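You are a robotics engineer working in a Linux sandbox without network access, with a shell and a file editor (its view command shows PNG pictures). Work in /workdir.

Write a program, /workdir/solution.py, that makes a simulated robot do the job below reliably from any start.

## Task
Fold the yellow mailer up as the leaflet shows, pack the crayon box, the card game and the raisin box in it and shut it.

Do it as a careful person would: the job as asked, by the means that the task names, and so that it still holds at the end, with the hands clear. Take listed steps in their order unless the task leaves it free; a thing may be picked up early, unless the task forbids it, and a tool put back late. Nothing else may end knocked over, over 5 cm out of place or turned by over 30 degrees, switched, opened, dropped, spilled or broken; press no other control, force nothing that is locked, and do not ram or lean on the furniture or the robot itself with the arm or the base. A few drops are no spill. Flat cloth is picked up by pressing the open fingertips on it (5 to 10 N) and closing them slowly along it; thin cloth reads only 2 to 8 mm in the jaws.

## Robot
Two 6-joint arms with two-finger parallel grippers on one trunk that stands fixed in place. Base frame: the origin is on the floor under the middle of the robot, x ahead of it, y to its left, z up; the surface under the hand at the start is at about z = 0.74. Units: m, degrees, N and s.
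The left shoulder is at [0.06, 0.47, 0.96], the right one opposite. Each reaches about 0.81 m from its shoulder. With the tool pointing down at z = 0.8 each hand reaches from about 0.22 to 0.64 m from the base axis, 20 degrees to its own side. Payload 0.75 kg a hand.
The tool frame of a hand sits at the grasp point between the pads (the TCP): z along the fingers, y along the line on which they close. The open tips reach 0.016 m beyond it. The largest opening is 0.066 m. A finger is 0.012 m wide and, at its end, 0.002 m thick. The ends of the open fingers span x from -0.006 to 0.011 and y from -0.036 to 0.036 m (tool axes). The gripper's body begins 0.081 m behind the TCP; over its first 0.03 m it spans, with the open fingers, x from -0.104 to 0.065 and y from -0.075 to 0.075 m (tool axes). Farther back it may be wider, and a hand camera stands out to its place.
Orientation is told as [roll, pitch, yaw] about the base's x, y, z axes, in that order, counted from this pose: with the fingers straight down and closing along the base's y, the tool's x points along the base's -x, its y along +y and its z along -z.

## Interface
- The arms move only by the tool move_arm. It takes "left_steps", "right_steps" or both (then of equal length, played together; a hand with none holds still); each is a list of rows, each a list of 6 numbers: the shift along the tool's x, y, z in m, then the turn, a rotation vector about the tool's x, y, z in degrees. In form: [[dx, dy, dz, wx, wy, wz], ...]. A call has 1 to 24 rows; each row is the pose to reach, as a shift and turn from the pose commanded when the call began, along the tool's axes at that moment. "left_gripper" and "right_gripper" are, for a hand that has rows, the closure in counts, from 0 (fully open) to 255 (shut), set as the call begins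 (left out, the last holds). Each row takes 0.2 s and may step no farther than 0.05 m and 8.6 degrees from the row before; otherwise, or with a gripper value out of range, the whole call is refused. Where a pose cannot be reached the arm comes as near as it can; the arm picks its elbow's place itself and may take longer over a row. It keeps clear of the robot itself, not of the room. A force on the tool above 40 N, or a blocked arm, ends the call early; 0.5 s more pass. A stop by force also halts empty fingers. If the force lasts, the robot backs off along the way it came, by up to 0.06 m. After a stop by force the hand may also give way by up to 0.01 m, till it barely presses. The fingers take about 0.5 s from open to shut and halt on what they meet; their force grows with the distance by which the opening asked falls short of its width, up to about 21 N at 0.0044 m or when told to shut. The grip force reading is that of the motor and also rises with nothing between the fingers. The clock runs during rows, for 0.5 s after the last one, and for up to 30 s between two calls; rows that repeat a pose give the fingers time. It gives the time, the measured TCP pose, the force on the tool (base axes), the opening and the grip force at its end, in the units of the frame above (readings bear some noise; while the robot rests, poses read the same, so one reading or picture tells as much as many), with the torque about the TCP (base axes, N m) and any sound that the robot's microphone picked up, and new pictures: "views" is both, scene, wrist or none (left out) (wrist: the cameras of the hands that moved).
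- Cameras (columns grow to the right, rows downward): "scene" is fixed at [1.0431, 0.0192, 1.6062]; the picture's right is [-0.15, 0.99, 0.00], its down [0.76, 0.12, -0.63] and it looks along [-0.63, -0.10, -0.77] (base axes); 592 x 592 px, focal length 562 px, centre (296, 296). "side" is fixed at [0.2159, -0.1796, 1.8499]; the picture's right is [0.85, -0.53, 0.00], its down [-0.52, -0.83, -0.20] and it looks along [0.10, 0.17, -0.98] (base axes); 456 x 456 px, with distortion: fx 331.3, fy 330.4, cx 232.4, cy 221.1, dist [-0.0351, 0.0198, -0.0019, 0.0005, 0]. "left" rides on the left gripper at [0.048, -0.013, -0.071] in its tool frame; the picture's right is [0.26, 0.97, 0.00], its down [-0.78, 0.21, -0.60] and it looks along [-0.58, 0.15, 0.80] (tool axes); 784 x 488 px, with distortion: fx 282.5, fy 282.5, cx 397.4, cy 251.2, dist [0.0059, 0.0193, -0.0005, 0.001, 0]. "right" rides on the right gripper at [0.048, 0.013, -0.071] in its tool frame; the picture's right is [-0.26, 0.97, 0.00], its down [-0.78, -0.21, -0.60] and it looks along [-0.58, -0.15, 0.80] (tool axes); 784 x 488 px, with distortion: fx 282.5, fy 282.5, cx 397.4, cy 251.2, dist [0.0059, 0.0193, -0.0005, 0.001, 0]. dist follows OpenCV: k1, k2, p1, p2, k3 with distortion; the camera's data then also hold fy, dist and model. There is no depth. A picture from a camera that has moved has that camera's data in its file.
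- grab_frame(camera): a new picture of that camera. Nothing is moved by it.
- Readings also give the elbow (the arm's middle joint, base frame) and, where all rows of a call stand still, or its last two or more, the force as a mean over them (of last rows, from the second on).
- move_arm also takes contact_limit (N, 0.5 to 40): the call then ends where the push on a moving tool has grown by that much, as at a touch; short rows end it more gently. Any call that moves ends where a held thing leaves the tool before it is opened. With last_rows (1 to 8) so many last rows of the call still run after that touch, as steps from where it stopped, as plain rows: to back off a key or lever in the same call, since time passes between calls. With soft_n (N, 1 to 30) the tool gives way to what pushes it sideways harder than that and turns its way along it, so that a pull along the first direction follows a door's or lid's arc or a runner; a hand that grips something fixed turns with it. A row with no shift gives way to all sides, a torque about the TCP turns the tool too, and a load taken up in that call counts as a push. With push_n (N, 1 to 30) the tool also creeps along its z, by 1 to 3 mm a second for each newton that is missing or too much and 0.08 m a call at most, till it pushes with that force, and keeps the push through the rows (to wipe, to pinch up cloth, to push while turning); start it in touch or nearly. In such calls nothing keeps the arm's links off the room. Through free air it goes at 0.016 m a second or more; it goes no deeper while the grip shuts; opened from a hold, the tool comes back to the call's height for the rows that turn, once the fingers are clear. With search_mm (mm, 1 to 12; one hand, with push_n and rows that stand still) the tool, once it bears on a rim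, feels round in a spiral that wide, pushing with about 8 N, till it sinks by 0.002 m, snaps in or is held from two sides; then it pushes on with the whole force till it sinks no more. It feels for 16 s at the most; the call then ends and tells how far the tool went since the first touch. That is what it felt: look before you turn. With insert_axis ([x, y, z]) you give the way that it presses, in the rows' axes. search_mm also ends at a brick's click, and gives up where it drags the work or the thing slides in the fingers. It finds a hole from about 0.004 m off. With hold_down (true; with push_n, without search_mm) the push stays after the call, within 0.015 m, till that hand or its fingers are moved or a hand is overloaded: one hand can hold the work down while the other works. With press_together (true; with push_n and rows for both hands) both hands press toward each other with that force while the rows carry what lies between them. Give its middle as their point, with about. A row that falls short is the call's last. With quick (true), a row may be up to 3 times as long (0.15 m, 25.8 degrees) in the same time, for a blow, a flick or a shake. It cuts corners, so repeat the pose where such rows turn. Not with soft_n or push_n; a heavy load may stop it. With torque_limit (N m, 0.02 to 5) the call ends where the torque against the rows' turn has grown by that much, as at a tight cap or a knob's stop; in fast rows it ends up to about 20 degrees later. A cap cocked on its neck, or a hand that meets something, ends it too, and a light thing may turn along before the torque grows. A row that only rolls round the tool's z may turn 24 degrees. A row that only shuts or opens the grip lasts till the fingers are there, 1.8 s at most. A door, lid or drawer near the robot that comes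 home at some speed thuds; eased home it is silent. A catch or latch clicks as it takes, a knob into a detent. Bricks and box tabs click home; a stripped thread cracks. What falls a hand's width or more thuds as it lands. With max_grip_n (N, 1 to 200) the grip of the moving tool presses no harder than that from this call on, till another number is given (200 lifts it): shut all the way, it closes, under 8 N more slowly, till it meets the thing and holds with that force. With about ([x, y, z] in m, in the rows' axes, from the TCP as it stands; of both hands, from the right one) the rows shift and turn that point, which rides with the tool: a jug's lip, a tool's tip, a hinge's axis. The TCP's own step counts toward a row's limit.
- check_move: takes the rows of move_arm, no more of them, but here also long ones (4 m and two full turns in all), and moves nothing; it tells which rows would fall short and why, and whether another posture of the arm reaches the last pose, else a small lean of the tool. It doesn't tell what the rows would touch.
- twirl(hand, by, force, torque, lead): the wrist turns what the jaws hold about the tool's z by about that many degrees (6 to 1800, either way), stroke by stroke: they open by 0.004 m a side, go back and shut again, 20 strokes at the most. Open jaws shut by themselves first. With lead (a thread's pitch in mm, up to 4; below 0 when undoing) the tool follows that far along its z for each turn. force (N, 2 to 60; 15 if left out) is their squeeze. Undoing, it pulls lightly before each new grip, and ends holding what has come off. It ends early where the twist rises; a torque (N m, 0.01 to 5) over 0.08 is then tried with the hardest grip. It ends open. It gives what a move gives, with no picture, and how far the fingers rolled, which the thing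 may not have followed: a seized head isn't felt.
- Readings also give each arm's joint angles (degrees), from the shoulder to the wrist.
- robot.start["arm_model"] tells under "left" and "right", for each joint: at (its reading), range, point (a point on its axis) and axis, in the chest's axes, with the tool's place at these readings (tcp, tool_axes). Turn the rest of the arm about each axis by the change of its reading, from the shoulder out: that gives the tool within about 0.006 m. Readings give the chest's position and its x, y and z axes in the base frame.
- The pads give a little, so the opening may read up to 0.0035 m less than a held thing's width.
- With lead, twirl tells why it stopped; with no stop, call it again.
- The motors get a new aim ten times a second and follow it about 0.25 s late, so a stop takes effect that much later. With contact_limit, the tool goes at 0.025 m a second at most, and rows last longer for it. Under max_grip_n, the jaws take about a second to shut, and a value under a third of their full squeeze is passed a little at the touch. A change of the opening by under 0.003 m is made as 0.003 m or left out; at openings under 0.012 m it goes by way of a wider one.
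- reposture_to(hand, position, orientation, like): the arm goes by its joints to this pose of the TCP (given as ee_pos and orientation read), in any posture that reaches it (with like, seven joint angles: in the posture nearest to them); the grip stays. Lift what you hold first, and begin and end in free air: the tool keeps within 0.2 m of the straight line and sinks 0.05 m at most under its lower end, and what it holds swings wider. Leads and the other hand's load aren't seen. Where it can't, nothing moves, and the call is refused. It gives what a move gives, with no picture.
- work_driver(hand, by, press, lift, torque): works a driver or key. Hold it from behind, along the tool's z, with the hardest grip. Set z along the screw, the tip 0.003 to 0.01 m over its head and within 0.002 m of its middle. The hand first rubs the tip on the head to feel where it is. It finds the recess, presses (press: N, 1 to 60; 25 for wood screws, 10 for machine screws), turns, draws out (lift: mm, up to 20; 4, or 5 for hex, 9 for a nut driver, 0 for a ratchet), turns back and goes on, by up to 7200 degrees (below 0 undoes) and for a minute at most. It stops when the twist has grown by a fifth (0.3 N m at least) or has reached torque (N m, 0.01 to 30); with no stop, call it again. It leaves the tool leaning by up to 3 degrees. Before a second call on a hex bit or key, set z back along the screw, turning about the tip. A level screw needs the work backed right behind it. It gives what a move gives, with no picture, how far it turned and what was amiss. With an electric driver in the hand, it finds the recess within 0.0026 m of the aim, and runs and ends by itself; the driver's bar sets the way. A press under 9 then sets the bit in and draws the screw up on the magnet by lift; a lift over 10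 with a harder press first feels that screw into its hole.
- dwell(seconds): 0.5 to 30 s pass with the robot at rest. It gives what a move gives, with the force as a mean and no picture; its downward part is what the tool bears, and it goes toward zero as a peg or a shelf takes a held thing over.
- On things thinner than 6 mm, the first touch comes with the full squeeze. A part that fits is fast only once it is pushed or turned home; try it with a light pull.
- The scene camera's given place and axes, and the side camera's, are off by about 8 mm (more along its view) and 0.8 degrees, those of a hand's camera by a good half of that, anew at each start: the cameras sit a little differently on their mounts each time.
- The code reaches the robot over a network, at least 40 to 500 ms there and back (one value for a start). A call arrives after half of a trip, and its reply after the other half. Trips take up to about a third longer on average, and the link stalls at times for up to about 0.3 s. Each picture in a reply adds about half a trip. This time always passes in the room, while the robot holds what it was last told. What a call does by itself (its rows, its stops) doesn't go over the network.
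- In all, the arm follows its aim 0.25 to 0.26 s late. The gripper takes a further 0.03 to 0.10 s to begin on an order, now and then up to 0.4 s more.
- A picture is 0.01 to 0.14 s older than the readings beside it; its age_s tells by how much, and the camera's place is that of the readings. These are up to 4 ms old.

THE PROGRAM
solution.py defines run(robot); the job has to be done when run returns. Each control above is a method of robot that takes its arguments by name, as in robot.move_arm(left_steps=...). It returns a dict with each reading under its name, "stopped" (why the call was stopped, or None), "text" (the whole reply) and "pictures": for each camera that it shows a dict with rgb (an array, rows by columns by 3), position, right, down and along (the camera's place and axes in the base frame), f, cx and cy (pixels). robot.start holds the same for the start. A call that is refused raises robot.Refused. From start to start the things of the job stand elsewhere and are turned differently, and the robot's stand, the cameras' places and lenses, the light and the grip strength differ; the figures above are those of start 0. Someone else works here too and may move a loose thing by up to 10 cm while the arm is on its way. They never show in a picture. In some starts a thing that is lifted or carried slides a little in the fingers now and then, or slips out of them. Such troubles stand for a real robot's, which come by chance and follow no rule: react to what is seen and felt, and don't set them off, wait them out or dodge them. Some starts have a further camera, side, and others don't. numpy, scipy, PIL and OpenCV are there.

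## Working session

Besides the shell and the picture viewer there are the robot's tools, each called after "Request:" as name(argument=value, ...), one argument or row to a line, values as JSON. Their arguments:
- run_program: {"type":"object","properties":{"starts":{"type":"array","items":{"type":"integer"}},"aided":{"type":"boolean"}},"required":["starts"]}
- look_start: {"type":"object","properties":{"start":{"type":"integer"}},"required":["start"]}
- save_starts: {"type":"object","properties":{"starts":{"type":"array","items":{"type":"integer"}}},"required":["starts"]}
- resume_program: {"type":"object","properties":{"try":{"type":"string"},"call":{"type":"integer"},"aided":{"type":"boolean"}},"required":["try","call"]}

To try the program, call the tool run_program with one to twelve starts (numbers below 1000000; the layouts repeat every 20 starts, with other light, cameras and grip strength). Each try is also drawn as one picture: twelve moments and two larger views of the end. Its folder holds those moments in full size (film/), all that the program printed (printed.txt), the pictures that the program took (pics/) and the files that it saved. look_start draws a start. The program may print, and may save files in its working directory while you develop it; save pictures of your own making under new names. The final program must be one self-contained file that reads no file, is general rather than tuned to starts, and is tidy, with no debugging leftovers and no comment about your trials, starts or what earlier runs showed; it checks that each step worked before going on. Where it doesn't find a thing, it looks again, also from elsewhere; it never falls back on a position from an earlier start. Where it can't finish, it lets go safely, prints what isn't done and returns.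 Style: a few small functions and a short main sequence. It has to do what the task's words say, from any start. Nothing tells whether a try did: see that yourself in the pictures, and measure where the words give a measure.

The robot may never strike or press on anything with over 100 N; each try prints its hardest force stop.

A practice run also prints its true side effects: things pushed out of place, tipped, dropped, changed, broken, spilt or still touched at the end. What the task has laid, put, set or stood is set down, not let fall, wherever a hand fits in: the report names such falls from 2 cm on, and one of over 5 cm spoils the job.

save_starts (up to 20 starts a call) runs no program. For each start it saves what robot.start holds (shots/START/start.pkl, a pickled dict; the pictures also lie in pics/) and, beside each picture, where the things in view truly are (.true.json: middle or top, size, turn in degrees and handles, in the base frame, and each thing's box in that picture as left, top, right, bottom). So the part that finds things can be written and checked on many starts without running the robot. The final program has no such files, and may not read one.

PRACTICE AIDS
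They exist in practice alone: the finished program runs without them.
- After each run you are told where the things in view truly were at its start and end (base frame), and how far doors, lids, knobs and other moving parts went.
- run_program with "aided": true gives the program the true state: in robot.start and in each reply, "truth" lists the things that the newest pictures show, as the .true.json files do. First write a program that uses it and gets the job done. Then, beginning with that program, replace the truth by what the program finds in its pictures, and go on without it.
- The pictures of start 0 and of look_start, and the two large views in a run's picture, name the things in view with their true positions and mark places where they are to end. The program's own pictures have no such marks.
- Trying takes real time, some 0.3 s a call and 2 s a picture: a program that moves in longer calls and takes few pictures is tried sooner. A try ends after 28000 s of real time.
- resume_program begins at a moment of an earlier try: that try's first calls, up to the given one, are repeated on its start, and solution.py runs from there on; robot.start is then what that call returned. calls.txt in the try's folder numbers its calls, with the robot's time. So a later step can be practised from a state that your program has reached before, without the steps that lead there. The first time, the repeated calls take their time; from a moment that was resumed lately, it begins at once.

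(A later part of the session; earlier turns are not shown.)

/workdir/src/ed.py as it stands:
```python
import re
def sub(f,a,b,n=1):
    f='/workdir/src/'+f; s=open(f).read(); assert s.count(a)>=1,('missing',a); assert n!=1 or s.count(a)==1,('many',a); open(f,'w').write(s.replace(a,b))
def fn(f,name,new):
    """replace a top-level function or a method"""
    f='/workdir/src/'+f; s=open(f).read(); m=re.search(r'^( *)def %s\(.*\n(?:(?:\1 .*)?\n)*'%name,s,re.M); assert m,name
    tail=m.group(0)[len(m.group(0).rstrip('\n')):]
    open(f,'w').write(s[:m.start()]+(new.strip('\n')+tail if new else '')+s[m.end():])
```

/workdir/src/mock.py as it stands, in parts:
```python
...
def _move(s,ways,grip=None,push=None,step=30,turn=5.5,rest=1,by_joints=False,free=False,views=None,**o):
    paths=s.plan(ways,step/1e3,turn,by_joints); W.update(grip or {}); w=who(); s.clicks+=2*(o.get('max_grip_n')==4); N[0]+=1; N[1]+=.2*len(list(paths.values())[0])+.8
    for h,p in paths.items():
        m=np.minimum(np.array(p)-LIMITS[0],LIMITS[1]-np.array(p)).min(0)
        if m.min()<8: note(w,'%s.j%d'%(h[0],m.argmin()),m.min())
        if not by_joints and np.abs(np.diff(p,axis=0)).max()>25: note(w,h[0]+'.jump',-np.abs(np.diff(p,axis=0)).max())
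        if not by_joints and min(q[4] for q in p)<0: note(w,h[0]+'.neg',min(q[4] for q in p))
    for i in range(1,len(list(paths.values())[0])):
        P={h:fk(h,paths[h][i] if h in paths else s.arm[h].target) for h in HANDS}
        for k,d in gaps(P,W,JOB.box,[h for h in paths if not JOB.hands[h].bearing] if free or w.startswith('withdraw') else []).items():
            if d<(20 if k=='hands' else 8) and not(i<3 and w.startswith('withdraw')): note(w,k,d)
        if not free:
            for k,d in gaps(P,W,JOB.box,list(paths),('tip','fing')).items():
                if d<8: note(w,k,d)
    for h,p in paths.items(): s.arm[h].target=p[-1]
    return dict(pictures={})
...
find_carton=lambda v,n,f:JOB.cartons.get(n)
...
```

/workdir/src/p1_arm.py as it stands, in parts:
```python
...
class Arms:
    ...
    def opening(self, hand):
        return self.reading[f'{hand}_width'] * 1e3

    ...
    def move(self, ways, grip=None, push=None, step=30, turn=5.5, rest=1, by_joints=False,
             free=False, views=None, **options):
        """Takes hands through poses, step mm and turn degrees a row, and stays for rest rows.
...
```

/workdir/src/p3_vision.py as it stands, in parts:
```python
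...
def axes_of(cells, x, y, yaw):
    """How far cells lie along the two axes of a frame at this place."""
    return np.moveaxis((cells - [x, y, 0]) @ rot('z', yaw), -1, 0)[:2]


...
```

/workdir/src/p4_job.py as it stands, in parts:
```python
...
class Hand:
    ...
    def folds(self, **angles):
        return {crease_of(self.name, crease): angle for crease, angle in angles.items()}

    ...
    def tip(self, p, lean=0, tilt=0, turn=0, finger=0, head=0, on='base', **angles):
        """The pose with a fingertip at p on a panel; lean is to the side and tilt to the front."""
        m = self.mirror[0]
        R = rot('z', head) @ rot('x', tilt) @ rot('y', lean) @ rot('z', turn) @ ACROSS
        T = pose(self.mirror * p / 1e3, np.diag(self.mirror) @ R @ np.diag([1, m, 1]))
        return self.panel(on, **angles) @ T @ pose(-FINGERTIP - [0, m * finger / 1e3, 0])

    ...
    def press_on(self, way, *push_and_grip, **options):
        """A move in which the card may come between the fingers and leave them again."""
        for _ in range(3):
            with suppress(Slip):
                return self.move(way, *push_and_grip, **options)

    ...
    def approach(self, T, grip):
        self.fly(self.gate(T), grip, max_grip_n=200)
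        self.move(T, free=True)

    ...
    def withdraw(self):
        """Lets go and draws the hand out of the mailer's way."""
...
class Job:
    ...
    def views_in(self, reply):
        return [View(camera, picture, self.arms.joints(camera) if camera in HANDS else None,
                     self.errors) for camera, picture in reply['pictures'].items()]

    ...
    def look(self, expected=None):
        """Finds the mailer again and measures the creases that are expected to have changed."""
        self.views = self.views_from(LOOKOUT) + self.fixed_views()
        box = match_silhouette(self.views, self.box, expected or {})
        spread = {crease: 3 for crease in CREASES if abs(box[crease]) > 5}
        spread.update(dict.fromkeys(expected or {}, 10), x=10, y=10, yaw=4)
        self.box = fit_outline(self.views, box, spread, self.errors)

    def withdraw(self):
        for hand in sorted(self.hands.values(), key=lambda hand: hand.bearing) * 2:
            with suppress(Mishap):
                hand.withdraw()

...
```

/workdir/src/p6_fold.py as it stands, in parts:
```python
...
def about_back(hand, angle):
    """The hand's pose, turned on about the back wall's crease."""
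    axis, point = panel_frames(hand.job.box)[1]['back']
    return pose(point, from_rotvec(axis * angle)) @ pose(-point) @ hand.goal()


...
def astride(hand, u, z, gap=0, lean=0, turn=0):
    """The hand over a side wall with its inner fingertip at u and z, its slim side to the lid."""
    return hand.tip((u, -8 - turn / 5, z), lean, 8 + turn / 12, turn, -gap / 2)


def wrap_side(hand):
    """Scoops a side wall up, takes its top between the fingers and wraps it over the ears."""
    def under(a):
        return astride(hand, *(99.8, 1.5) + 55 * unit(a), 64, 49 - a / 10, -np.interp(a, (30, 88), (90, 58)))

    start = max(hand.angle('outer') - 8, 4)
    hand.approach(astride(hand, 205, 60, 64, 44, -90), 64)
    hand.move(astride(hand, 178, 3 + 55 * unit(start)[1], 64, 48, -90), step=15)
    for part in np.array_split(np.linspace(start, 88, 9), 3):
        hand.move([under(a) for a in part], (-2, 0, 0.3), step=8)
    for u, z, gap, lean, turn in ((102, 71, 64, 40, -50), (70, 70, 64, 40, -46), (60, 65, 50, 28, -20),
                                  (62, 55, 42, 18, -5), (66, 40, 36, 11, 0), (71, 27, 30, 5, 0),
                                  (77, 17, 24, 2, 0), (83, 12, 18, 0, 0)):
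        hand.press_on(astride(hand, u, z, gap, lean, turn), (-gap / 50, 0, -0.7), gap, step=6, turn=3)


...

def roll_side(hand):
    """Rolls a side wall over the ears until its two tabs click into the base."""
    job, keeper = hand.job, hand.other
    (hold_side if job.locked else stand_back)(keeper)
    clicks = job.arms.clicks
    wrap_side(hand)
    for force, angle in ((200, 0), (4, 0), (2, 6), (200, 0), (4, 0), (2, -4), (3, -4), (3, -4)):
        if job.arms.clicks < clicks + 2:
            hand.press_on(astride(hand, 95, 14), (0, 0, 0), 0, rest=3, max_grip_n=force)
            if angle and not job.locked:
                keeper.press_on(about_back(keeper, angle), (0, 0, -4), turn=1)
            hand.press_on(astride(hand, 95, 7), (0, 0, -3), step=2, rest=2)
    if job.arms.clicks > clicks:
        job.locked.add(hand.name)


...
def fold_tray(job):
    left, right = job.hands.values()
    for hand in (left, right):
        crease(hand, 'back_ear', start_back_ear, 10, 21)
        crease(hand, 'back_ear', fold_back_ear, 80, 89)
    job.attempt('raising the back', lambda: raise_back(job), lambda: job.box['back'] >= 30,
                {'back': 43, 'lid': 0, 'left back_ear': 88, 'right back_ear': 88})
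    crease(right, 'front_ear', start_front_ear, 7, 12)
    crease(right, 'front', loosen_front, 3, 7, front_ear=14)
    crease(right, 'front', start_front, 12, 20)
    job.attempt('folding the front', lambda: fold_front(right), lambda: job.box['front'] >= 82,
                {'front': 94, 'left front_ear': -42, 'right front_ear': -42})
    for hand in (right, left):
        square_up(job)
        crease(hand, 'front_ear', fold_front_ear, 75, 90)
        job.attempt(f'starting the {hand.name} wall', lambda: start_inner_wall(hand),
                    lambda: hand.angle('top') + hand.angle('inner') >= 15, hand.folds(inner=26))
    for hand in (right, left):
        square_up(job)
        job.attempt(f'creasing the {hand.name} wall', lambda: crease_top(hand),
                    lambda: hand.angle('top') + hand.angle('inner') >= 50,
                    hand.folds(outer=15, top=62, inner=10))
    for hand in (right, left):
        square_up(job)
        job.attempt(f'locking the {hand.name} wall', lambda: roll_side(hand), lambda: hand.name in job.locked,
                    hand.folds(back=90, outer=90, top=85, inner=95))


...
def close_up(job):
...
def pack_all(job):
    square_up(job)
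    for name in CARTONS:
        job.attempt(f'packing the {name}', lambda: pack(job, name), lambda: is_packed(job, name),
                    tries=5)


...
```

```bash
cd /workdir/src; python - <<'E'
from ed import *
sub('p6_fold.py','''(66, 40, 36, 11, 0), (71, 27, 30, 5, 0),
                                  (77, 17, 24, 2, 0), (83, 12, 18, 0, 0)):''','''(66, 40, 36, 11, 0), (70, 24, 32, 4, 0)):''')
fn('p6_fold.py','roll_side','''
def seat_tabs(hand):
    """Squeezes a rolled wall home, and eases the grip so that its tabs drop into their slots."""
    hand.press_on(astride(hand, 73, 6, 32), (0, 0, -1), 32, step=6, max_grip_n=200)
    hand.press_on(astride(hand, 94, 15), grip=0, rest=3)
    if hand.opening() < 11:
        hand.press_on(astride(hand, 94, 15), grip=0, rest=4, max_grip_n=4)
        hand.press_on(astride(hand, 94, 7), (0, 0, -3), step=2, rest=2)


def roll_side(hand):
    """Rolls a side wall over the ears until its two tabs click into the base."""
    job, keeper = hand.job, hand.other
    (hold_side if job.locked else stand_back)(keeper)
    clicks = job.arms.clicks
    wrap_side(hand)
    for _ in range(3):
        seat_tabs(hand)
        for angle in () if job.locked or hand.opening() > 11 else (6, -10, 4):
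            if job.arms.clicks == clicks:
                keeper.press_on(about_back(keeper, angle), (0, 0, -4), turn=1)
        if job.arms.clicks > clicks:
            job.locked.add(hand.name)
            return
''')
sub('p6_fold.py','hand.folds(back=90, outer=90, top=85, inner=95)','hand.folds(back=88, outer=90, top=81, inner=99)')
fn('p5_move.py','is_packed','''
def look_inside(hand):
    hand.approach(hand.tip((190, -20, 105), 0, 17), 66)
    reply = hand.move(hand.tip((10, -5, 105), 0, 17), free=True, views='wrist')
    hand.withdraw()
    return hand.job.views_in(reply)


def is_packed(job, name):
    def is_inside(place):
        return (np.abs(axes_of(place[:3, 3], *job.place)) < (0.075, 0.04)).all()

    place = find_carton(job.views, name, job.floor)
    for hand in job.hands.values() if place is None or is_inside(place) else ():
        views = look_inside(hand)
        for level in (0.003, 0.021, 0.039)[:len(job.packed) + 1]:
            place = find_carton(views, name, job.floor + level)
            if place is not None and is_inside(place):
                job.packed[name] = place
                job.cartons.pop(name, None)
                return True
    return False
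''')
sub('mock.py',"s.clicks+=2*(o.get('max_grip_n')==4);","s.clicks+=2*(o.get('max_grip_n')==4);")
E
cat > e.py <<'E'
RESUME=[('080_0',538)]
def steps(job):
    job.look(); pack_all(job); close_up(job)
E
python mock.py | cut -c1-420 | tail -n +9; ./mk dbg e.py
```

```text
locking the right wall | press_on<wrap_side<roll_side: r.cam~RI=4 | withdraw<_attempt: r.tip~RI=0 r.tip~RT=7
locking the left wall | press_on<wrap_side<roll_side: l.cam~LI=4 | withdraw<_attempt: l.tip~LI=0 l.tip~LT=7 r.tip~RFE=0 r.tip~RT=1
folding the lid | shut_lid<_attempt<close_up: l.cam~tuck=2 l.rail~tuck=1 l.jump=-30 l.rail~LW=1
[478, 1435.7999999999984]
```

Request:
resume_program(
  try="080_start0",
  call=538,
  aided=true,
)

```text
start 0: the program ran to its end; ended at 1783 s after 160 calls; force stops 0; side effects: none; picture: runs/081_start0/film.png
truly, at the start (base frame, m): yellow mailer middle [0.373, -0.103, 0.741], turned -65.0 degrees; crayon box middle [0.285, 0.28, 0.748], turned 108.0 degrees; yellow mailer inside top [0.377, -0.101, 0.743], turned -65.0 degrees; card game middle [0.255, -0.371, 0.749], turned 83.0 degrees; raisin box middle [0.454, -0.432, 0.749], turned 100.0 degrees; yellow mailer left outer wall middle [0.318, 0.016, 0.741], turned to -0.0 degrees (shut 90.0, open 0.0); yellow mailer left back ear middle [0.402, 0.043, 0.741], turned to 0.0 degrees (shut 90.0, open 0.0); yellow mailer left wall top middle [0.303, 0.048, 0.741], turned to 0.0 degrees (shut 90.0, open 0.0); yellow mailer left inner wall middle [0.288, 0.08, 0.741], turned to 0.0 degrees (shut 90.0, open 0.0); yellow mailer left front ear middle [0.243, -0.031, 0.741], turned to -0.0 degrees (shut 90.0, open 0.0); yellow mailer back wall middle [0.454, -0.065, 0.741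], turned to -0.0 degrees (shut 90.0, open 0.0); yellow mailer left lid wing middle [0.486, 0.073, 0.741], turned to 0.0 degrees (shut 90.0, open 0.0); yellow mailer front wall middle [0.293, -0.14, 0.741], turned to 0.0 degrees (shut 90.0, open 0.0); yellow mailer lid middle [0.533, -0.028, 0.741], turned to -0.0 degrees (shut 90.0, open 0.0); yellow mailer right back ear middle [0.504, -0.174, 0.741], turned to 0.0 degrees (shut 90.0, open 0.0); yellow mailer right outer wall middle [0.429, -0.221, 0.741], turned to -0.0 degrees (shut 90.0, open 0.0)
truly, at the end (base frame, m): yellow mailer middle [0.411, -0.008, 0.741], turned -88.0 degrees; yellow mailer right wall top middle [0.414, -0.103, 0.807], turned to 82.9 degrees (shut 90.0, open 0.0); yellow mailer left wall top middle [0.408, 0.087, 0.807], turned to 80.5 degrees (shut 90.0, open 0.0); yellow mailer right outer wall middle [0.414, -0.106, 0.774], turned to 89.6 degrees (shut 90.0, open 0.0); yellow mailer right inner wall middle [0.414, -0.099, 0.775], turned to 96.4 degrees (shut 90.0, open 0.0); yellow mailer right lid wing middle [0.415, -0.091, 0.78], turned to 98.5 degrees (shut 90.0, open 0.0); yellow mailer left outer wall middle [0.407, 0.09, 0.774], turned to 89.6 degrees (shut 90.0, open 0.0); yellow mailer left inner wall middle [0.408, 0.083, 0.776], turned to 98.8 degrees (shut 90.0, open 0.0); yellow mailer left lid wing middle [0.409, 0.076, 0.78], turned to 97.4 degrees (shut 90.0, open 0.0); yellow mailer lid middle [0.411, -0.008, 0.804], turned to 91.5 degrees (shut 90.0, open 0.0); yellow mailer front wall middle [0.354, -0.01, 0.774], turned to 89.4 degrees (shut 90.0, open 0.0); yellow mailer tuck flap middle [0.357, -0.01, 0.773], turned to 88.1 degrees (shut 90.0, open 0.0);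 yellow mailer back wall middle [0.467, -0.006, 0.774], turned to 90.9 degrees (shut 90.0, open 0.0)
truly, parts that move: yellow mailer left outer wall turns from 90 (shut) to 0 (open) degrees: -0 at the start, -0 to 90.4 on the way, 89.6 at the end; yellow mailer left back ear turns from 90 (shut) to 0 (open) degrees: 0 at the start, 0 to 94.3 on the way, 89.5 at the end; yellow mailer left wall top turns from 90 (shut) to 0 (open) degrees: 0 at the start, 0 to 99 on the way, 80.5 at the end; yellow mailer left inner wall turns from 90 (shut) to 0 (open) degrees: 0 at the start, 0 to 107.3 on the way, 98.8 at the end; yellow mailer left front ear turns from 90 (shut) to 0 (open) degrees: -0 at the start, -0 to 91.8 on the way, 89.5 at the end; yellow mailer back wall turns from 90 (shut) to 0 (open) degrees: -0 at the start, -0 to 91.2 on the way, 90.9 at the end; yellow mailer left lid wing turns from 90 (shut) to 0 (open) degrees: 0 at the start, 0 to 162.4 on the way, 97.4 at the end; yellow mailer front wall turns from 90 (shut) to 0 (open) degrees: 0 at the start, 0 to 90.7 on the way, 89.4 at the end
packing the raisin box: the raisin box is not where it was
```

```bash
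cd /workdir; src/lg 081_0
```

```text
== 081_0
 -> front=88(89) back=88(89) LFE=80(90) LBE=81(90) LI=116(99) RBE=81(90) RI=110(96) (396,-11,-91)
549 packing card game -> front=89(89) back=88(89) LFE=80(90) LBE=81(90) LT=72(80) LI=117(99) RBE=80(90) RI=111(96) (396,-12,-91)
567 packing raisin box
569   MISHAP raisin box is not where it was ['pack', 'carry', 'pick_up'] -> front=88(89) back=88(89) LFE=80(90) LBE=81(90) LT=71(80) LI=119(99) RBE=81(90) RI=111(96) (396,-12,-91)
574 packing raisin box -> front=88(89) back=88(89) LFE=79(90) LBE=81(90) LT=70(80) LI=120(99) RBE=80(90) RI=111(96) (396,-12,-91)
595 tuck -> front=88(89) back=90(91) lid=2(1) tuck=57(54) LFE=79(90) LT=69(80) LI=121(99) RBE=81(90) RI=112(96) (412,-14,-89)
610 right wing -> front=88(89) back=89(89) lid=-2(-1) LFE=79(90) LBE=81(90) LT=68(80) LI=122(99) RFE=81(90) RW=100(99) RI=112(96) (411,-13,-89)
636 left wing -> front=88(89) back=89(89) lid=-2(-1) LFE=81(90) LW=98(98) LT=67(80) LI=123(99) RFE=81(90) RT=74(83) RI=113(96) (408,-14,-89)
662 lid -> front=89(89) back=92(91) lid=85(91) tuck=89(88) LFE=81(90) LT=66(80) LI=125(99) RT=73(83) RI=115(96) (409,-7,-88)
680 lid -> front=89(89) back=92(91) lid=92(92) tuck=85(88) LFE=81(90) LBE=81(90) LT=64(80) LI=127(99) RT=72(83) RI=116(96) (411,-8,-88)
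698 end t=1782 real=506 cpu=33
```

```bash
cd /workdir; src/tr 081_0 549 700
```

```text
549 packing the card game t=1374
550 pick_up:10 r[-1,1,-1]w65.7
551 pick_up:10 r[-1,1,0]w65.7
552 pick_up:15 r[0,0,-1]
553 pick_up:16 r[0,0,-1]w53.7
554 pick_up:17 r[-1,-2,0] | card[253, -370, 790],84.0 
555 deliver:2 r[0,0,1] | card[370, -225, 796],179.0,t1 
556 deliver:3 r[2,-2,1] | card[395, -45, 827],178.0 
557 set_down:2 r[2,0,1] | card[399, -46, 752],178.0,t1 
558 set_down:3 r[1,0,0]w60.6 | cray[398, 22, 751],-1.0 
559 set_down:4 r[-1,1,1] | @396,-12,-91 cray[397, 22, 751],-1.0,t0 card[399, -47, 752],178.0,t0 
560 deliver:5 r[1,1,-1]
563 look front=89(89) back=88(89) LFE=80(90) LBE=81(90) LT=72(80) LI=117(99) RBE=80(90) RI=111(96) @392,-11,-91.2 (396,-12,-91)
566 look_inside:2 l[0,0,2]
567 packing the raisin box t=1414
568 pick_up:10 r[1,0,0]w65.7
569 pick_up:10 r[-1,-1,1]w65.7 | rais[508, -370, 749],100.0 
569 MISHAP the raisin box is not where it was ['pack', 'carry', 'pick_up']
574 look front=88(89) back=88(89) LFE=80(90) LBE=81(90) LT=71(80) LI=119(99) RBE=81(90) RI=111(96) @392,-11,-91.1 (396,-12,-91)
574 packing the raisin box t=1431
575 pick_up:10 r[6,0,1]w65.7
576 pick_up:10 r[6,0,1]
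577 pick_up:10 r[1,2,3]w65.7
578 pick_up:15 r[0,1,-1]
579 pick_up:16 r[-1,1,-2]w43.2 | rais[509, -370, 749],101.0 
580 pick_up:17 r[0,-2,-3] | rais[507, -371, 788],100.0,t1 
581 deliver:2 r[70,78,-10] | rais[442, -299, 785],-131.0,t20 
582 deliver:2 r[-4,0,-1] | rais[371, -222, 791],0.0,t1 
583 deliver:2 r[-5,0,0] | rais[371, -222, 791],1.0,t1 
584 deliver:3 r[2,1,-4] | rais[398, -47, 818],-1.0 
585 set_down:2 r[1,2,4] | rais[400, -46, 770],-1.0 
586 set_down:3 r[2,1,0]w51.3
587 set_down:4 r[3,0,0]
588 deliver:5 r[1,1,0]
591 look front=88(89) back=88(89) LFE=79(90) LBE=81(90) LT=70(80) LI=120(99) RBE=80(90) RI=111(96) @392,-11,-91.1 (396,-12,-91)
594 look_inside:2 l[1,-2,4]
595 folding the tuck t=1486
599 crease_tuck:7 r[1,-1,1]
600 pinch:1 r[1,0,1]w2.1 | lid=-1 card[399, -47, 752],179.0 
601 crease_tuck:9 r[-1,-4,5] | back=90 lid=7 tuck=87 @413,-11,-88 cray[409, 24, 752],2.0,t0 card[414, -45, 752],-179.0,t0 rais[415, -44, 770],2.0,t0 
602 crease_tuck:9 r[-1,-3,-2] | back=91 lid=9 tuck=102 @416,-11,-88 cray[412, 23, 751],2.0,t0 card[417, -45, 752],-179.0,t0 rais[418, -44, 770],2.0,t0 
603 crease_tuck:10 | tuck=104 
604 crease_tuck:11 r[2,1,0] | lid=4 tuck=54 @412,-14,-89 cray[408, 20, 752],1.0,t0 card[413, -48, 752],-180.0,t0 rais[413, -47, 770],1.0,t0 
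605 crease_tuck:12 r[2,1,1]w15.9 | lid=1 cray[408, 20, 751],1.0 
606 crease_tuck:13 r[2,3,1]
610 look front=88(89) back=90(91) lid=2(1) tuck=57(54) LFE=79(90) LT=69(80) LI=121(99) RBE=81(90) RI=112(96) @409,-13,-89.4 (412,-14,-89)
610 folding the right wing t=1551
613 take_front_wall:5 l[0,-1,4]
614 take_front_wall:6 l[-1,0,2]
615 pinch:1 l[-1,0,2]w2.4 | @411,-14,-89 cray[407, 20, 751],1.0,t0 card[412, -48, 752],180.0,t0 rais[412, -47, 770],1.0,t0 
616 bear:1 l[0,-1,0] | @411,-14,-89,t1 cray[407, 20, 752],1.0,t1 card[412, -48, 753],180.0,t1 rais[412, -47, 771],1.0,t1 
617 approach:1 r[0,0,2]w0.0 | cray[407, 21, 752],1.0,t1 card[411, -48, 753],180.0,t1 
620 crease_wing:10 r[-1,2,0] | @411,-13,-89,t1 
621 crease_wing:12 l[1,-1,0] r[0,-3,-2] | front=91 lid=8 RW=19 @411,-13,-89,t2 cray[407, 21, 754],1.0,t2 card[411, -48, 754],180.0,t2 rais[411, -47, 772],1.0,t2 
622 crease_wing:12 l[1,-1,0] r[1,0,-2] | RW=41 @411,-13,-89,t3 card[411, -48, 755],180.0,t3 rais[411, -47, 773],1.0,t3 
623 crease_wing:12 l[0,-1,0] r[2,4,2] | lid=7 RW=67 @411,-14,-89,t3 rais[410, -47, 773],1.0,t3 
624 crease_wing:12 l[0,-1,0] r[-3,0,2] | front=88 back=90 lid=-1 RW=111 @411,-14,-89 cray[407, 21, 752],1.0,t0 card[412, -48, 752],180.0,t0 rais[412, -47, 770],1.0,t0 
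625 crease_wing:12 l[0,-1,0] r[-2,2,1] | back=89 lid=-3 RW=139 @411,-13,-89 cray[407, 21, 751],1.0,t0 
626 crease_wing:12 l[0,-1,0] r[3,4,0] | lid=-4 RW=164 card[411, -48, 752],180.0 
627 crease_wing:13
628 crease_wing:14 l[1,-1,0] r[2,-1,-4] | lid=-1 RW=99 cray[407, 21, 752],1.0 card[411, -47, 752],180.0,t0 
629 crease_wing:15 l[1,-1,0] r[3,0,-3]
630 leave_front_wall:2 l[3,-4,-4]w30.6 | front=89 cray[407, 21, 751],1.0 
631 leave_front_wall:3 l[0,1,0]
636 look front=88(89) back=89(89) lid=-2(-1) LFE=79(90) LBE=81(90) LT=68(80) LI=122(99) RFE=81(90) RW=100(99) RI=112(96) @407,-12,-89.7 (411,-13,-89)
636 folding the left wing t=1635
639 take_front_wall:5 r[0,1,2]
640 take_front_wall:6 r[-3,-2,3]
641 pinch:1 r[-2,-2,3]w2.4 | @409,-13,-89 cray[405, 21, 751],1.0,t0 card[410, -47, 752],-180.0,t0 rais[410, -47, 770],1.0,t0 
642 bear:1 r[0,-1,0] | @409,-13,-89,t1 cray[405, 21, 752],1.0,t1 card[410, -47, 753],-180.0,t1 rais[410, -47, 771],1.0,t1 
646 crease_wing:10 l[-1,0,-2]
647 crease_wing:12 l[4,-7,-2] r[0,-2,0] | front=90 back=91 lid=7 LW=20 @408,-13,-89,t3 cray[404, 21, 754],1.0,t3 card[409, -47, 755],-180.0,t3 rais[409, -47, 773],1.0,t3 
648 crease_wing:12 l[4,-5,-3] r[0,-2,0] | LW=42 
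649 crease_wing:12 l[6,-1,0] r[0,-2,0] | lid=6 LW=65 cray[404, 21, 755],1.0,t3 rais[408, -47, 773],1.0,t3 
650 crease_wing:12 l[3,-5,-2] r[0,-2,0] | front=88 lid=-0 LW=106 @408,-13,-89,t1 cray[405, 21, 752],1.0,t1 card[410, -47, 753],-180.0,t1 rais[410, -47, 771],1.0,t1 
651 crease_wing:12 l[4,-3,-3] r[0,-2,0] | back=90 lid=-3 LW=133 @408,-14,-89 cray[405, 20, 751],1.0,t0 card[410, -48, 752],-180.0,t0 rais[410, -47, 770],1.0,t0 
652 crease_wing:12 l[8,1,-4] r[0,-2,0] | back=88 lid=-5 LW=162 
653 crease_wing:13 | cray[404, 20, 752],1.0 card[409, -48, 752],-180.0,t0 
654 crease_wing:14 l[5,-3,-2] r[1,-2,0] | back=89 lid=-1 LW=98 
655 crease_wing:15 l[3,-1,2] r[1,-2,0]
656 leave_front_wall:2 r[2,-7,-3]w30.6 | front=89 cray[404, 20, 751],1.0 
657 leave_front_wall:3 r[-1,-1,4]
662 look front=88(89) back=89(89) lid=-2(-1) LFE=81(90) LW=98(98) LT=67(80) LI=123(99) RFE=81(90) RT=74(83) RI=113(96) @404,-12,-89.2 (408,-14,-89)
662 folding the lid t=1719
665 shut_lid:15 l[1,-4,-7] | lid=1 tuck=74 
666 shut_lid:15 l[2,-4,-7] | back=91 lid=8 tuck=83 
667 shut_lid:15 l[3,-3,-6] | lid=13 tuck=102 
668 shut_lid:15 l[0,-2,-1] | tuck=115 
669 shut_lid:15 l[0,1,1] | lid=29 @411,-15,-89 cray[407, 19, 751],1.0,t0 card[412, -49, 752],180.0,t0 rais[412, -49, 770],0.0,t0 
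670 shut_lid:15 l[2,-1,-1] | front=90 lid=48 @412,-13,-89 cray[407, 22, 751],1.0,t0 card[412, -47, 752],180.0,t0 rais[412, -46, 770],1.0,t0 
671 shut_lid:15 l[5,0,-2] | lid=57 tuck=109 LW=97 RW=98 @415,-11,-89 cray[410, 23, 751],1.0,t0 card[414, -46, 752],180.0,t0 rais[414, -45, 770],0.0,t0 
672 shut_lid:15 l[3,-1,-3] | lid=65 tuck=106 
673 shut_lid:15 l[2,-4,-2] | front=89 lid=70 tuck=103 @411,-9,-88 cray[406, 25, 751],2.0,t0 card[411, -45, 752],-179.0,t0 rais[412, -44, 770],1.0,t0 
674 shut_lid:15 l[5,-3,-4] | lid=83 tuck=96 @410,-8,-88 cray[405, 26, 751],2.0,t0 card[410, -43, 752],-179.0,t0 rais[411, -42, 770],1.0,t0 
675 shut_lid:15 l[6,-1,0] | lid=91 tuck=88 
676 shut_lid:15 l[6,-2,0]
677 withdraw:10 l[2,-2,-2] | @409,-7,-88 cray[404, 27, 751],2.0,t0 card[410, -42, 752],-179.0,t0 rais[410, -41, 770],1.0,t0 
680 look front=89(89) back=92(91) lid=85(91) tuck=89(88) LFE=81(90) LT=66(80) LI=125(99) RT=73(83) RI=115(96) @405,-6,-88.5 (409,-7,-88)
680 folding the lid t=1751
683 shut_lid:15 l[5,-1,-7]
684 shut_lid:15 l[2,-1,-5]
685 shut_lid:15 l[4,1,-5]
686 shut_lid:15 l[5,0,-6]
687 shut_lid:15 l[5,3,-9]
688 shut_lid:15 l[4,2,-4]
689 shut_lid:15 l[6,3,-3]
690 shut_lid:15 l[5,2,-3]
691 shut_lid:15 l[1,-5,-2]
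692 shut_lid:15 l[8,-1,-6]
693 shut_lid:15 l[4,1,3] | lid=92 @411,-9,-88 
694 shut_lid:15 l[4,0,3]
695 withdraw:10 l[-1,2,2] | @411,-8,-88 
698 look front=89(89) back=92(91) lid=92(92) tuck=85(88) LFE=81(90) LBE=81(90) LT=64(80) LI=127(99) RT=72(83) RI=116(96) @407,-7,-88.5 (411,-8,-88)
698 end t=1782 real=506 cpu=33
```

View /workdir/runs/081_start0/film.png

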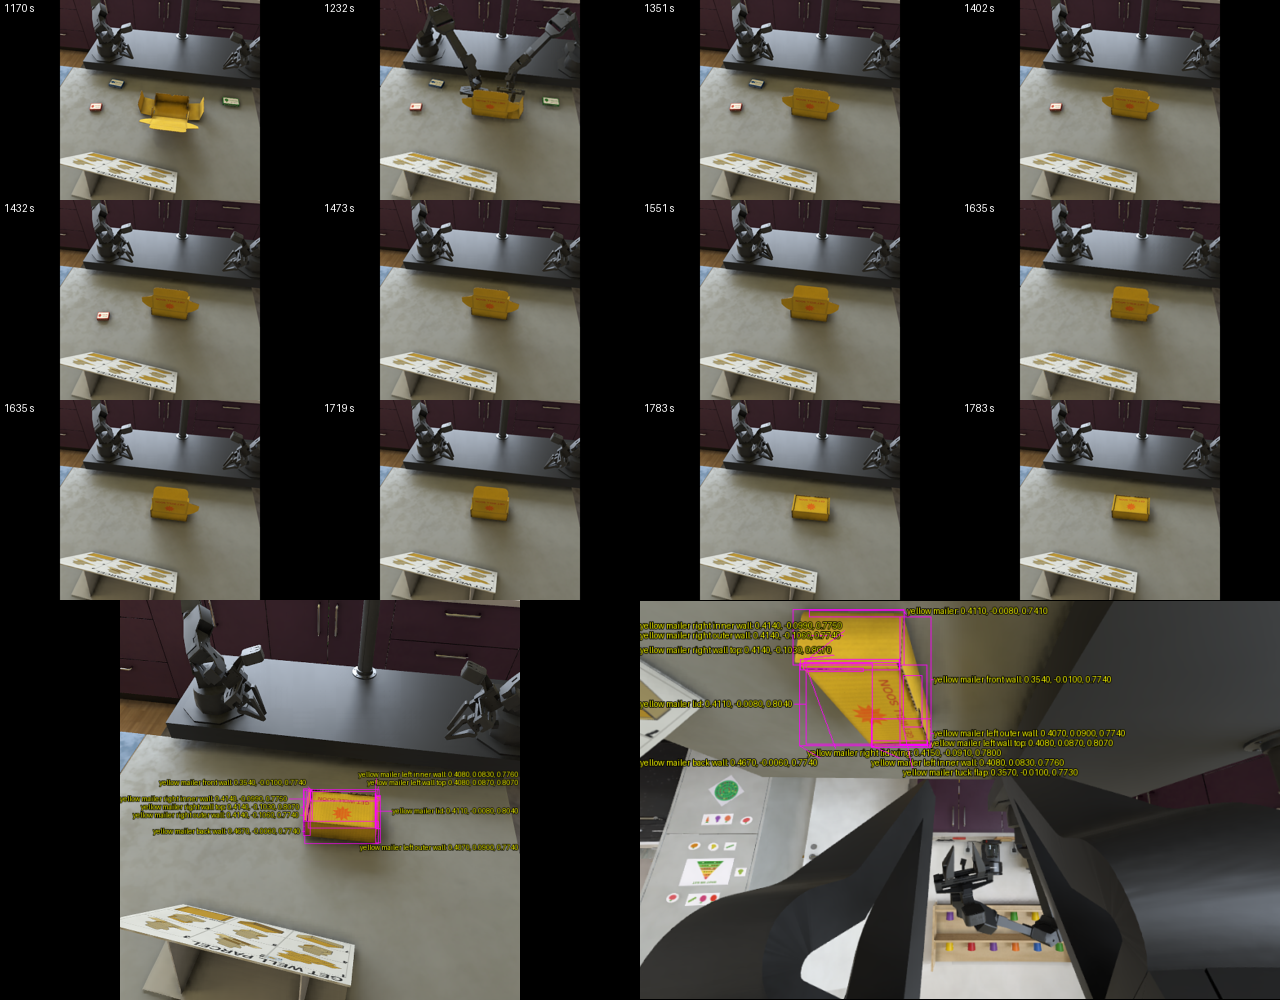

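```bash
cd /workdir; for r in 0 12 9 5; do f=runs/076_start$r/log.txt; a=$(grep -m1 'right front_ear' $f | cut -d' ' -f1); b=$(grep -E 'squaring|FAILURE|right front_ear' $f | sed -n 2p | cut -d' ' -f1); echo "== $r"; src/tr 076_$r $a $b 150 | grep -v -E 'renew|withdraw:[0-9]+ [lr]\[[^|]*$|hold_down:3 [^|]*$|bear:1 [^|]*$|pry:(7|8|9) [^|]*$' | head -64; done
```

```text
== 0
162 look back=45(46) lid=1(-0) LBE=89(86) RBE=91(87) @403,0,-90.0 (406,-1,-90)
162 folding the right front_ear t=410
163 approach:1 l[8,8,11]w0.0 | front=1 
166 hold_down:3 l[-3,1,3] | @407,-2,-89 
167 bear:1 l[1,0,-1] | @407,-1,-90 
168 approach:1 r[0,2,-2]w60.0 | @406,-1,-90 
172 pry:10 l[1,0,-1] r[-2,1,0]
173 pry:13 l[0,0,-1] r[-1,1,-4] | RFE=5 
174 pry:13 l[0,0,-1] r[-1,1,-2] | front=0 RFE=18 @407,-1,-90 
175 pry:13 l[0,0,-1] r[-12,-2,3] | RFE=47 @407,0,-90 
176 pry:14 l[2,-1,-1] r[-3,1,0] | RFE=22 @406,1,-90 
178 withdraw:10 l[-1,1,2] | @405,2,-90 
182 look back=45(46) RFE=22(22) @402,3,-90.4 (405,2,-90)
182 folding the front t=456
187 bear:1 l[3,0,-2] | @406,3,-90 
192 pry:10 l[4,-2,-2] r[1,2,0] | back=45 RFE=21 @404,3,-89 
193 pry:13 l[4,-2,-2] r[1,3,1] | front=9 RFE=28 @404,4,-89 
194 pry:13 l[4,-2,-2] r[3,4,0] | front=18 RFE=38 @404,3,-88 
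195 pry:14 l[4,-2,-2] r[0,2,6] | front=2 RFE=22 
197 withdraw:10 l[-2,3,2] | @403,5,-88 
201 look front=2(2) back=44(45) RFE=22(22) @400,6,-88.7 (403,5,-88)
201 folding the front t=499
206 bear:1 l[2,0,-1] | @403,6,-88 
211 pry:10 l[3,-2,-1] r[2,0,0] | back=44 RFE=21 @400,8,-88 
212 pry:13 l[4,-2,-1] r[1,2,1] | front=10 RFE=32 
213 pry:13 l[4,-2,-1] r[3,3,0] | front=17 RFE=44 
214 pry:14 l[3,-2,-1] r[-1,1,2] | front=4 RFE=22 
216 withdraw:10 l[-4,3,2] | @400,10,-88 
220 look front=3(4) back=43(44) RFE=24(22) @396,11,-88.8 (400,10,-88)
220 folding the front t=542
225 bear:1 l[4,0,-2] | @399,11,-88 
230 pry:10 l[5,-2,-2] r[0,-4,1] | @397,12,-88 
231 pry:13 l[5,-2,-2] r[0,0,-3] | front=14 @398,12,-88 
232 pry:13 l[5,-2,-2] r[1,-1,-5] | front=24 
233 pry:13 l[6,-3,-2] r[1,-2,-6] | front=36 @398,12,-87 
234 pry:13 l[6,-3,-2] r[2,-5,-8] | front=45 @398,11,-87 
235 pry:14 l[5,-3,-2] r[0,-1,-1] | front=19 
237 withdraw:10 l[-1,1,2] | @398,13,-87 
241 look front=18(19) back=43(44) @395,14,-87.5 (398,13,-87)
241 folding the front t=589
245 hold_down:3 l[-2,1,4] | @398,12,-87 
246 bear:1 l[1,-1,0] | @398,14,-87 
249 swing:9 l[1,-1,0] r[-2,2,2]
250 swing:10 l[1,-1,0] r[-2,1,2]
251 swing:14 l[2,-1,0] r[-3,2,2]w60.9 | front=49 @397,14,-87 
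252 swing:14 l[3,-3,0] r[-3,2,-2]w30.9 | front=74 @396,15,-86 
253 swing:14 l[3,-3,0] r[-3,-3,0]w30.9 | front=94 
254 fold_front:9 l[3,-2,1] r[-4,-3,0] | front=106 LO=1 RFE=21 RO=-4 RT=3 @396,15,-86,t1 
255 fold_front:9 l[3,-2,2] r[-6,-9,3] | front=113 LO=2 RFE=20 RO=-7 RT=6 @396,15,-86,t2 
256 fold_front:9 l[4,-2,0] r[-3,-3,-1] | front=134 LFE=-1 LO=1 RFE=0 RO=-0 RT=1 @398,15,-85 
257 fold_front:9 l[6,-1,-1] r[-4,-4,3] | front=136 LFE=-3 LO=0 RFE=-2 @399,17,-84 
258 fold_front:9 l[7,0,-1] r[-5,-5,9] | front=137 LFE=-4 RFE=-3 @400,18,-83 
259 fold_front:9 l[7,1,0] r[-5,-7,14] | front=138 LFE=-7 RFE=-7 
259 STOP fold_front:9 stopped in row 2 (right hand): the force on the tool passed its limit at 40 N (the readings are from after the stop); the comman
259 MISHAP stopped in row 2 (right hand): the force on the tool passed its limit at 40 N (the readings are from after the stop); the commanded pose is
260 withdraw:10 l[0,0,0] r[-4,0,6] | front=77 LFE=-1 RFE=4 @401,19,-83 
261 withdraw:10 l[-5,0,4] | @400,19,-83 
268 look front=80(77) back=42(44) LFE=-0(-1) RFE=-23(4) @397,20,-83.0 (400,19,-83)
268 folding the front t=643
273 bear:1 l[1,0,-1] | @400,20,-83 
276 swing:9 l[2,0,-1] r[-4,2,5] | front=68 
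277 swing:10 l[2,0,-1] r[-2,-1,2]
278 swing:14 l[3,-1,0] r[2,12,9]w60.3 | front=89 @399,21,-83 
279 swing:14 l[3,-1,0] r[1,11,5]w30.6 | front=100 @398,21,-83 
== 12
183 look back=47(47) lid=0(-0) LBE=90(87) RBE=91(87) @402,-2,-90.1 (405,-1,-90)
183 folding the right front_ear t=494
184 approach:1 l[5,6,7]w0.0 | front=1 
187 hold_down:3 l[-2,0,3] | @405,-2,-90 
188 bear:1 l[1,-1,0] | @404,-1,-90 
193 pry:10 l[1,-1,-1] r[-2,-1,0] | @404,-1,-91 
194 pry:13 l[1,-1,-1] r[-2,-2,0] | RFE=9 
195 pry:13 l[1,-1,-1] r[-2,-1,0] | front=0 RFE=20 
196 pry:13 l[1,-1,-1] r[-3,-1,2] | RFE=33 
197 pry:14 l[1,-1,0] r[-1,0,2] | RFE=19 
199 withdraw:10 l[-1,0,1] | @402,1,-91 
203 look back=47(47) RFE=19(19) @399,1,-90.7 (402,1,-91)
203 folding the front t=542
208 bear:1 l[2,-1,0] | back=46 @402,3,-91 
213 pry:10 l[3,-3,-1] r[-1,1,1] | RFE=18 @400,4,-91 
214 pry:13 l[3,-3,-1] r[-1,1,0] | front=8 RFE=27 @400,5,-91 
215 pry:13 l[4,-3,-1] r[-1,2,0] | front=16 RFE=40 @400,5,-90 
216 pry:14 l[4,-3,-1] r[-2,3,3] | front=1 RFE=18 
218 withdraw:10 l[-1,2,1] | @398,8,-91 
222 look front=1(1) back=45(46) RFE=19(18) @395,7,-90.4 (398,8,-91)
222 folding the front t=586
227 bear:1 l[3,0,-1] | @398,9,-91 
232 pry:10 l[4,-3,-1] r[-1,0,0] | back=45 @395,10,-91 
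233 pry:13 l[4,-3,-1] r[-1,1,1] | front=10 RFE=27 
234 pry:13 l[4,-3,-1] r[0,1,-1] | front=17 RFE=35 @394,10,-90 
235 pry:14 l[4,-4,-1] r[-3,2,3] | front=2 RFE=18 
237 withdraw:10 l[-1,2,2] | @393,13,-90 
241 look front=2(2) back=45(45) RFE=20(18) @390,12,-89.6 (393,13,-90)
241 folding the front t=631
246 bear:1 l[2,-1,-1] | @393,15,-90 
251 pry:10 l[3,-4,-1] r[-1,0,1] | @390,16,-90 
252 pry:13 l[3,-4,-1] r[-2,1,1] | front=11 RFE=26 
253 pry:13 l[4,-4,-1] r[-1,2,0] | front=18 RFE=37 @389,16,-89 
254 pry:14 l[4,-4,-1] r[-1,1,3] | front=3 RFE=18 
256 withdraw:10 l[-2,1,0] | @388,19,-90 
260 look front=3(3) back=44(45) RFE=20(18) @385,19,-89.4 (388,19,-90)
260 folding the front t=676
264 hold_down:3 l[-4,1,4] | back=44 
265 bear:1 l[1,-1,-1] | @388,20,-90 
270 pry:10 l[2,-3,-1] r[0,-1,0] | @385,21,-90 
271 pry:13 l[3,-3,-1] r[-1,-1,-4] | front=12 
272 pry:13 l[3,-4,-1] r[0,-2,-5] | front=24 @385,21,-89 
273 pry:13 l[3,-4,-1] r[0,-2,-5] | front=37 
274 pry:13 l[3,-4,-1] r[1,-5,-7] | front=46 
275 pry:14 l[3,-4,-1] r[-1,0,-1] | front=19 
277 withdraw:10 l[-1,0,1] | @384,23,-89 
281 look front=18(19) back=44(44) @381,22,-89.0 (384,23,-89)
281 folding the front t=724
286 bear:1 l[1,0,0] | @383,24,-90 
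289 swing:9 l[1,-1,0] r[-2,1,3]
290 swing:10 l[1,-1,0] r[-2,0,2]
291 swing:14 l[2,-1,-1] r[-3,4,4]w60.6 | front=51 @383,25,-89 
292 swing:14 l[3,-2,0] r[-3,0,0]w30.9 | front=72 @382,25,-89 
293 swing:14 l[3,-2,0] r[-3,-1,2]w31.2 | front=95 
294 fold_front:9 l[2,-2,1] r[-4,-3,1] | front=105 LO=1 RO=-3 RT=2 @382,25,-89,t1 
295 fold_front:9 l[4,-2,1] r[-5,-4,0] | front=82 LO=0 RFE=12 RO=0 RT=1 @406,31,-84 
295 STOP fold_front:9 stopped in row 5 (left hand): the force on the tool passed its limit at 40 N (the readings are from after the stop); the command
295 MISHAP stopped in row 5 (left hand): the force on the tool passed its limit at 40 N (the readings are from after the stop); the commanded pose is 
296 withdraw:10 l[2,0,-1] r[1,-1,5] | front=59 @408,33,-84 
297 withdraw:10 l[-3,3,1] | @407,35,-84 
303 look front=62(59) back=43(44) LFE=-31(-0) RFE=-33(12) @404,34,-83.4 (407,35,-84)
303 folding the front t=774
307 hold_down:3 l[-2,2,4] | @408,34,-84 
308 bear:1 l[1,0,-1] | @407,35,-84 
== 9
202 look back=45(46) lid=0(-0) LBE=90(87) RBE=91(86) @402,1,-90.7 (406,2,-90)
202 folding the right front_ear t=498
203 approach:1 l[4,5,6]w0.0 | front=1 
207 bear:1 l[1,-1,0] | back=45 @406,3,-90 
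212 pry:10 l[0,-1,0] r[-3,-2,-1] | @406,3,-91 
213 pry:13 l[0,-1,-1] r[-3,-2,-3] | RFE=8 
214 pry:13 l[-1,-1,0] r[-3,-2,0] | front=0 RFE=23 
215 pry:13 l[-1,-1,-1] r[-10,-5,3] | RFE=45 @405,3,-91 
216 pry:14 l[-1,-1,0] r[-1,0,1] | RFE=19 
218 withdraw:10 l[-4,1,1] | @405,4,-91 
222 look back=45(45) RFE=18(19) @401,3,-91.2 (405,4,-91)
222 folding the front t=544
227 bear:1 l[1,-1,-2] | @405,5,-91 
228 approach:1 r[1,1,-3]w59.9 | @404,6,-91 
232 pry:10 l[3,-2,-2] r[1,2,0] | RFE=16 
233 pry:13 l[3,-2,-2] r[-1,2,-1] | front=7 RFE=26 @404,7,-91 
234 pry:13 l[3,-2,-2] r[-1,2,-1] | front=16 RFE=36 
235 pry:14 l[4,-3,-2] r[-4,1,3] | front=0 RFE=18 
237 withdraw:10 l[-4,1,1] | @403,10,-91 
241 look front=0(0) back=44(45) RFE=19(18) @400,8,-91.1 (403,10,-91)
241 folding the front t=586
246 bear:1 l[4,-1,-3] | @403,11,-91 
251 pry:10 l[5,-4,-4] r[-1,0,0] | back=44 @400,12,-91 
252 pry:13 l[5,-4,-4] r[-2,1,0] | front=9 RFE=22 @400,12,-90 
253 pry:13 l[5,-5,-3] r[1,2,-3] | front=15 RFE=30 @400,12,-89 
254 pry:14 l[5,-5,-3] r[-1,2,-1] | front=1 RFE=19 
256 withdraw:10 l[-1,1,1] | @399,14,-89 
260 look front=1(1) back=44(44) RFE=19(19) @396,13,-89.2 (399,14,-89)
260 folding the front t=628
265 bear:1 l[3,-1,-3] | @399,15,-89 
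270 pry:10 l[4,-4,-3] r[-1,0,1] | @396,16,-89 
271 pry:13 l[4,-4,-3] r[-1,0,-1] | front=8 RFE=24 
272 pry:13 l[5,-4,-3] r[-2,0,-2] | front=16 RFE=33 
273 pry:14 l[4,-4,-3] r[-2,1,1] | front=2 RFE=19 
275 withdraw:10 l[-3,0,2] | @395,18,-89 
279 look front=2(2) back=44(44) RFE=20(19) @391,17,-89.3 (395,18,-89)
279 FAILURE folding the front did not work
279 end t=672 real=789 cpu=62
== 5
137 look back=45(46) lid=1(-0) LBE=90(87) RBE=91(88) @403,1,-90.5 (405,-2,-91)
137 folding the right front_ear t=360
138 approach:1 l[8,6,10]w0.0 | front=1 
141 hold_down:3 l[-2,0,3] | @406,-2,-91 
142 bear:1 l[1,0,-1] | back=45 @405,-1,-91 
147 pry:10 l[0,-1,-1] r[0,0,0] | @405,-2,-91 
148 pry:13 l[0,-1,-1] r[0,0,-1] | RFE=8 
149 pry:13 l[0,-1,-1] r[0,0,-2] | front=0 RFE=18 
150 pry:13 l[0,-1,-1] r[-13,-6,5] | RFE=51 
151 pry:14 l[1,-1,-1] r[-3,1,3] | RFE=22 @405,-1,-91 
153 withdraw:10 l[-1,0,2] | @404,0,-91 
157 look back=45(45) RFE=22(22) @401,2,-90.9 (404,0,-91)
157 folding the front t=405
167 pry:10 l[4,-2,-3] r[1,1,0] | @403,0,-91 
168 pry:13 l[4,-3,-3] r[1,2,0] | front=9 RFE=31 @403,0,-90 
169 pry:13 l[4,-3,-3] r[1,2,-1] | front=18 RFE=37 @402,0,-90 
170 pry:14 l[5,-3,-3] r[-1,0,3] | front=2 RFE=22 
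172 withdraw:10 l[-3,2,1] | @401,3,-90 
176 look front=2(2) back=44(45) RFE=22(22) @398,6,-90.2 (401,3,-90)
176 folding the front t=448
181 bear:1 l[2,-1,-2] | @400,4,-90 
186 pry:10 l[3,-4,-1] r[-1,0,1] | back=44 @398,5,-91 
187 pry:13 l[3,-4,-1] r[-1,2,1] | front=11 RFE=31 @398,5,-90 
188 pry:13 l[3,-4,-1] r[0,3,0] | front=19 RFE=41 
189 pry:14 l[4,-4,-2] r[0,2,3] | front=4 RFE=22 
191 withdraw:10 l[-2,0,0] | @396,8,-90 
195 look front=3(4) back=44(44) RFE=23(22) @394,11,-89.8 (396,8,-90)
195 folding the front t=492
199 hold_down:3 l[-3,1,3] | @397,8,-90 
200 bear:1 l[1,0,0] | @396,9,-90 
205 pry:10 l[3,-4,0] r[-1,-2,0] | @393,11,-90 
206 pry:13 l[3,-4,0] r[0,0,-3] | front=14 @394,11,-89 
207 pry:13 l[3,-5,0] r[2,0,-6] | front=25 @394,11,-88 
208 pry:13 l[3,-5,0] r[2,0,-5] | front=38 @394,10,-88 
209 pry:13 l[3,-5,0] r[3,-4,-7] | front=47 
210 pry:14 l[3,-5,-1] r[0,0,0] | front=20 
212 withdraw:10 l[-3,2,0] | @393,13,-88 
216 look front=18(20) back=44(44) @391,15,-88.2 (393,13,-88)
216 folding the front t=539
221 bear:1 l[3,-1,-2] | @393,14,-88 
222 approach:1 r[-1,2,-3]w59.8 | @392,14,-88 
224 swing:9 l[4,-1,-2] r[-3,3,2]
225 swing:10 l[4,-1,-2] r[0,1,1]
226 swing:14 l[4,-2,-2] r[-2,4,2]w60.5 | front=51 
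227 swing:14 l[5,-3,-3] r[-3,2,0]w31.0 | front=74 @392,15,-88 
228 swing:14 l[5,-3,-3] r[-3,-1,0]w31.2 | front=96 @391,15,-88 
229 fold_front:9 l[5,-3,-1] r[-4,-5,0] | front=104 LO=1 RO=-3 RT=2 @392,15,-88,t1 
230 fold_front:9 l[5,-2,1] r[-7,-9,3] | front=113 LO=2 RFE=21 RO=-7 RT=6 @392,15,-88,t2 
231 fold_front:9 l[6,-3,-2] r[-2,-3,-1] | front=131 LFE=-1 LO=0 RFE=0 RO=-0 RT=1 @395,15,-86 
232 fold_front:9 l[7,-2,-2] r[-3,-4,4] | front=133 @396,16,-85 
233 fold_front:9 l[8,-1,-2] r[-4,-3,9] | front=135 @397,18,-82 
234 fold_front:9 l[9,0,-2] r[-5,-5,15] | front=136 LFE=-2 RFE=-1 @397,19,-82 
234 STOP fold_front:9 stopped in row 3 (right hand): the force on the tool passed its limit at 40 N (the readings are from after the stop); the comman
234 MISHAP stopped in row 3 (right hand): the force on the tool passed its limit at 40 N (the readings are from after the stop); the commanded pose is
235 withdraw:10 l[1,0,0] r[-4,3,6] | front=76 LFE=-1 RFE=9 @398,19,-82 
236 withdraw:10 l[-4,2,3] | @398,20,-82 
242 look front=78(76) back=43(44) LFE=-2(-1) RFE=0(9) @395,22,-81.5 (398,20,-82)
242 folding the front t=592
247 bear:1 l[3,-1,-2] | back=43 @397,22,-82 
248 approach:1 r[-1,2,-1]w60.5 | @396,22,-82 
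250 swing:9 l[3,-2,-2] r[0,3,3] | front=69 
251 swing:10 l[3,-2,-2] r[0,2,2]
252 swing:14 l[4,-2,-1] r[4,13,7]w60.6 | front=90 
253 swing:14 l[4,-2,-2] r[3,13,6]w29.8 | front=101 
```

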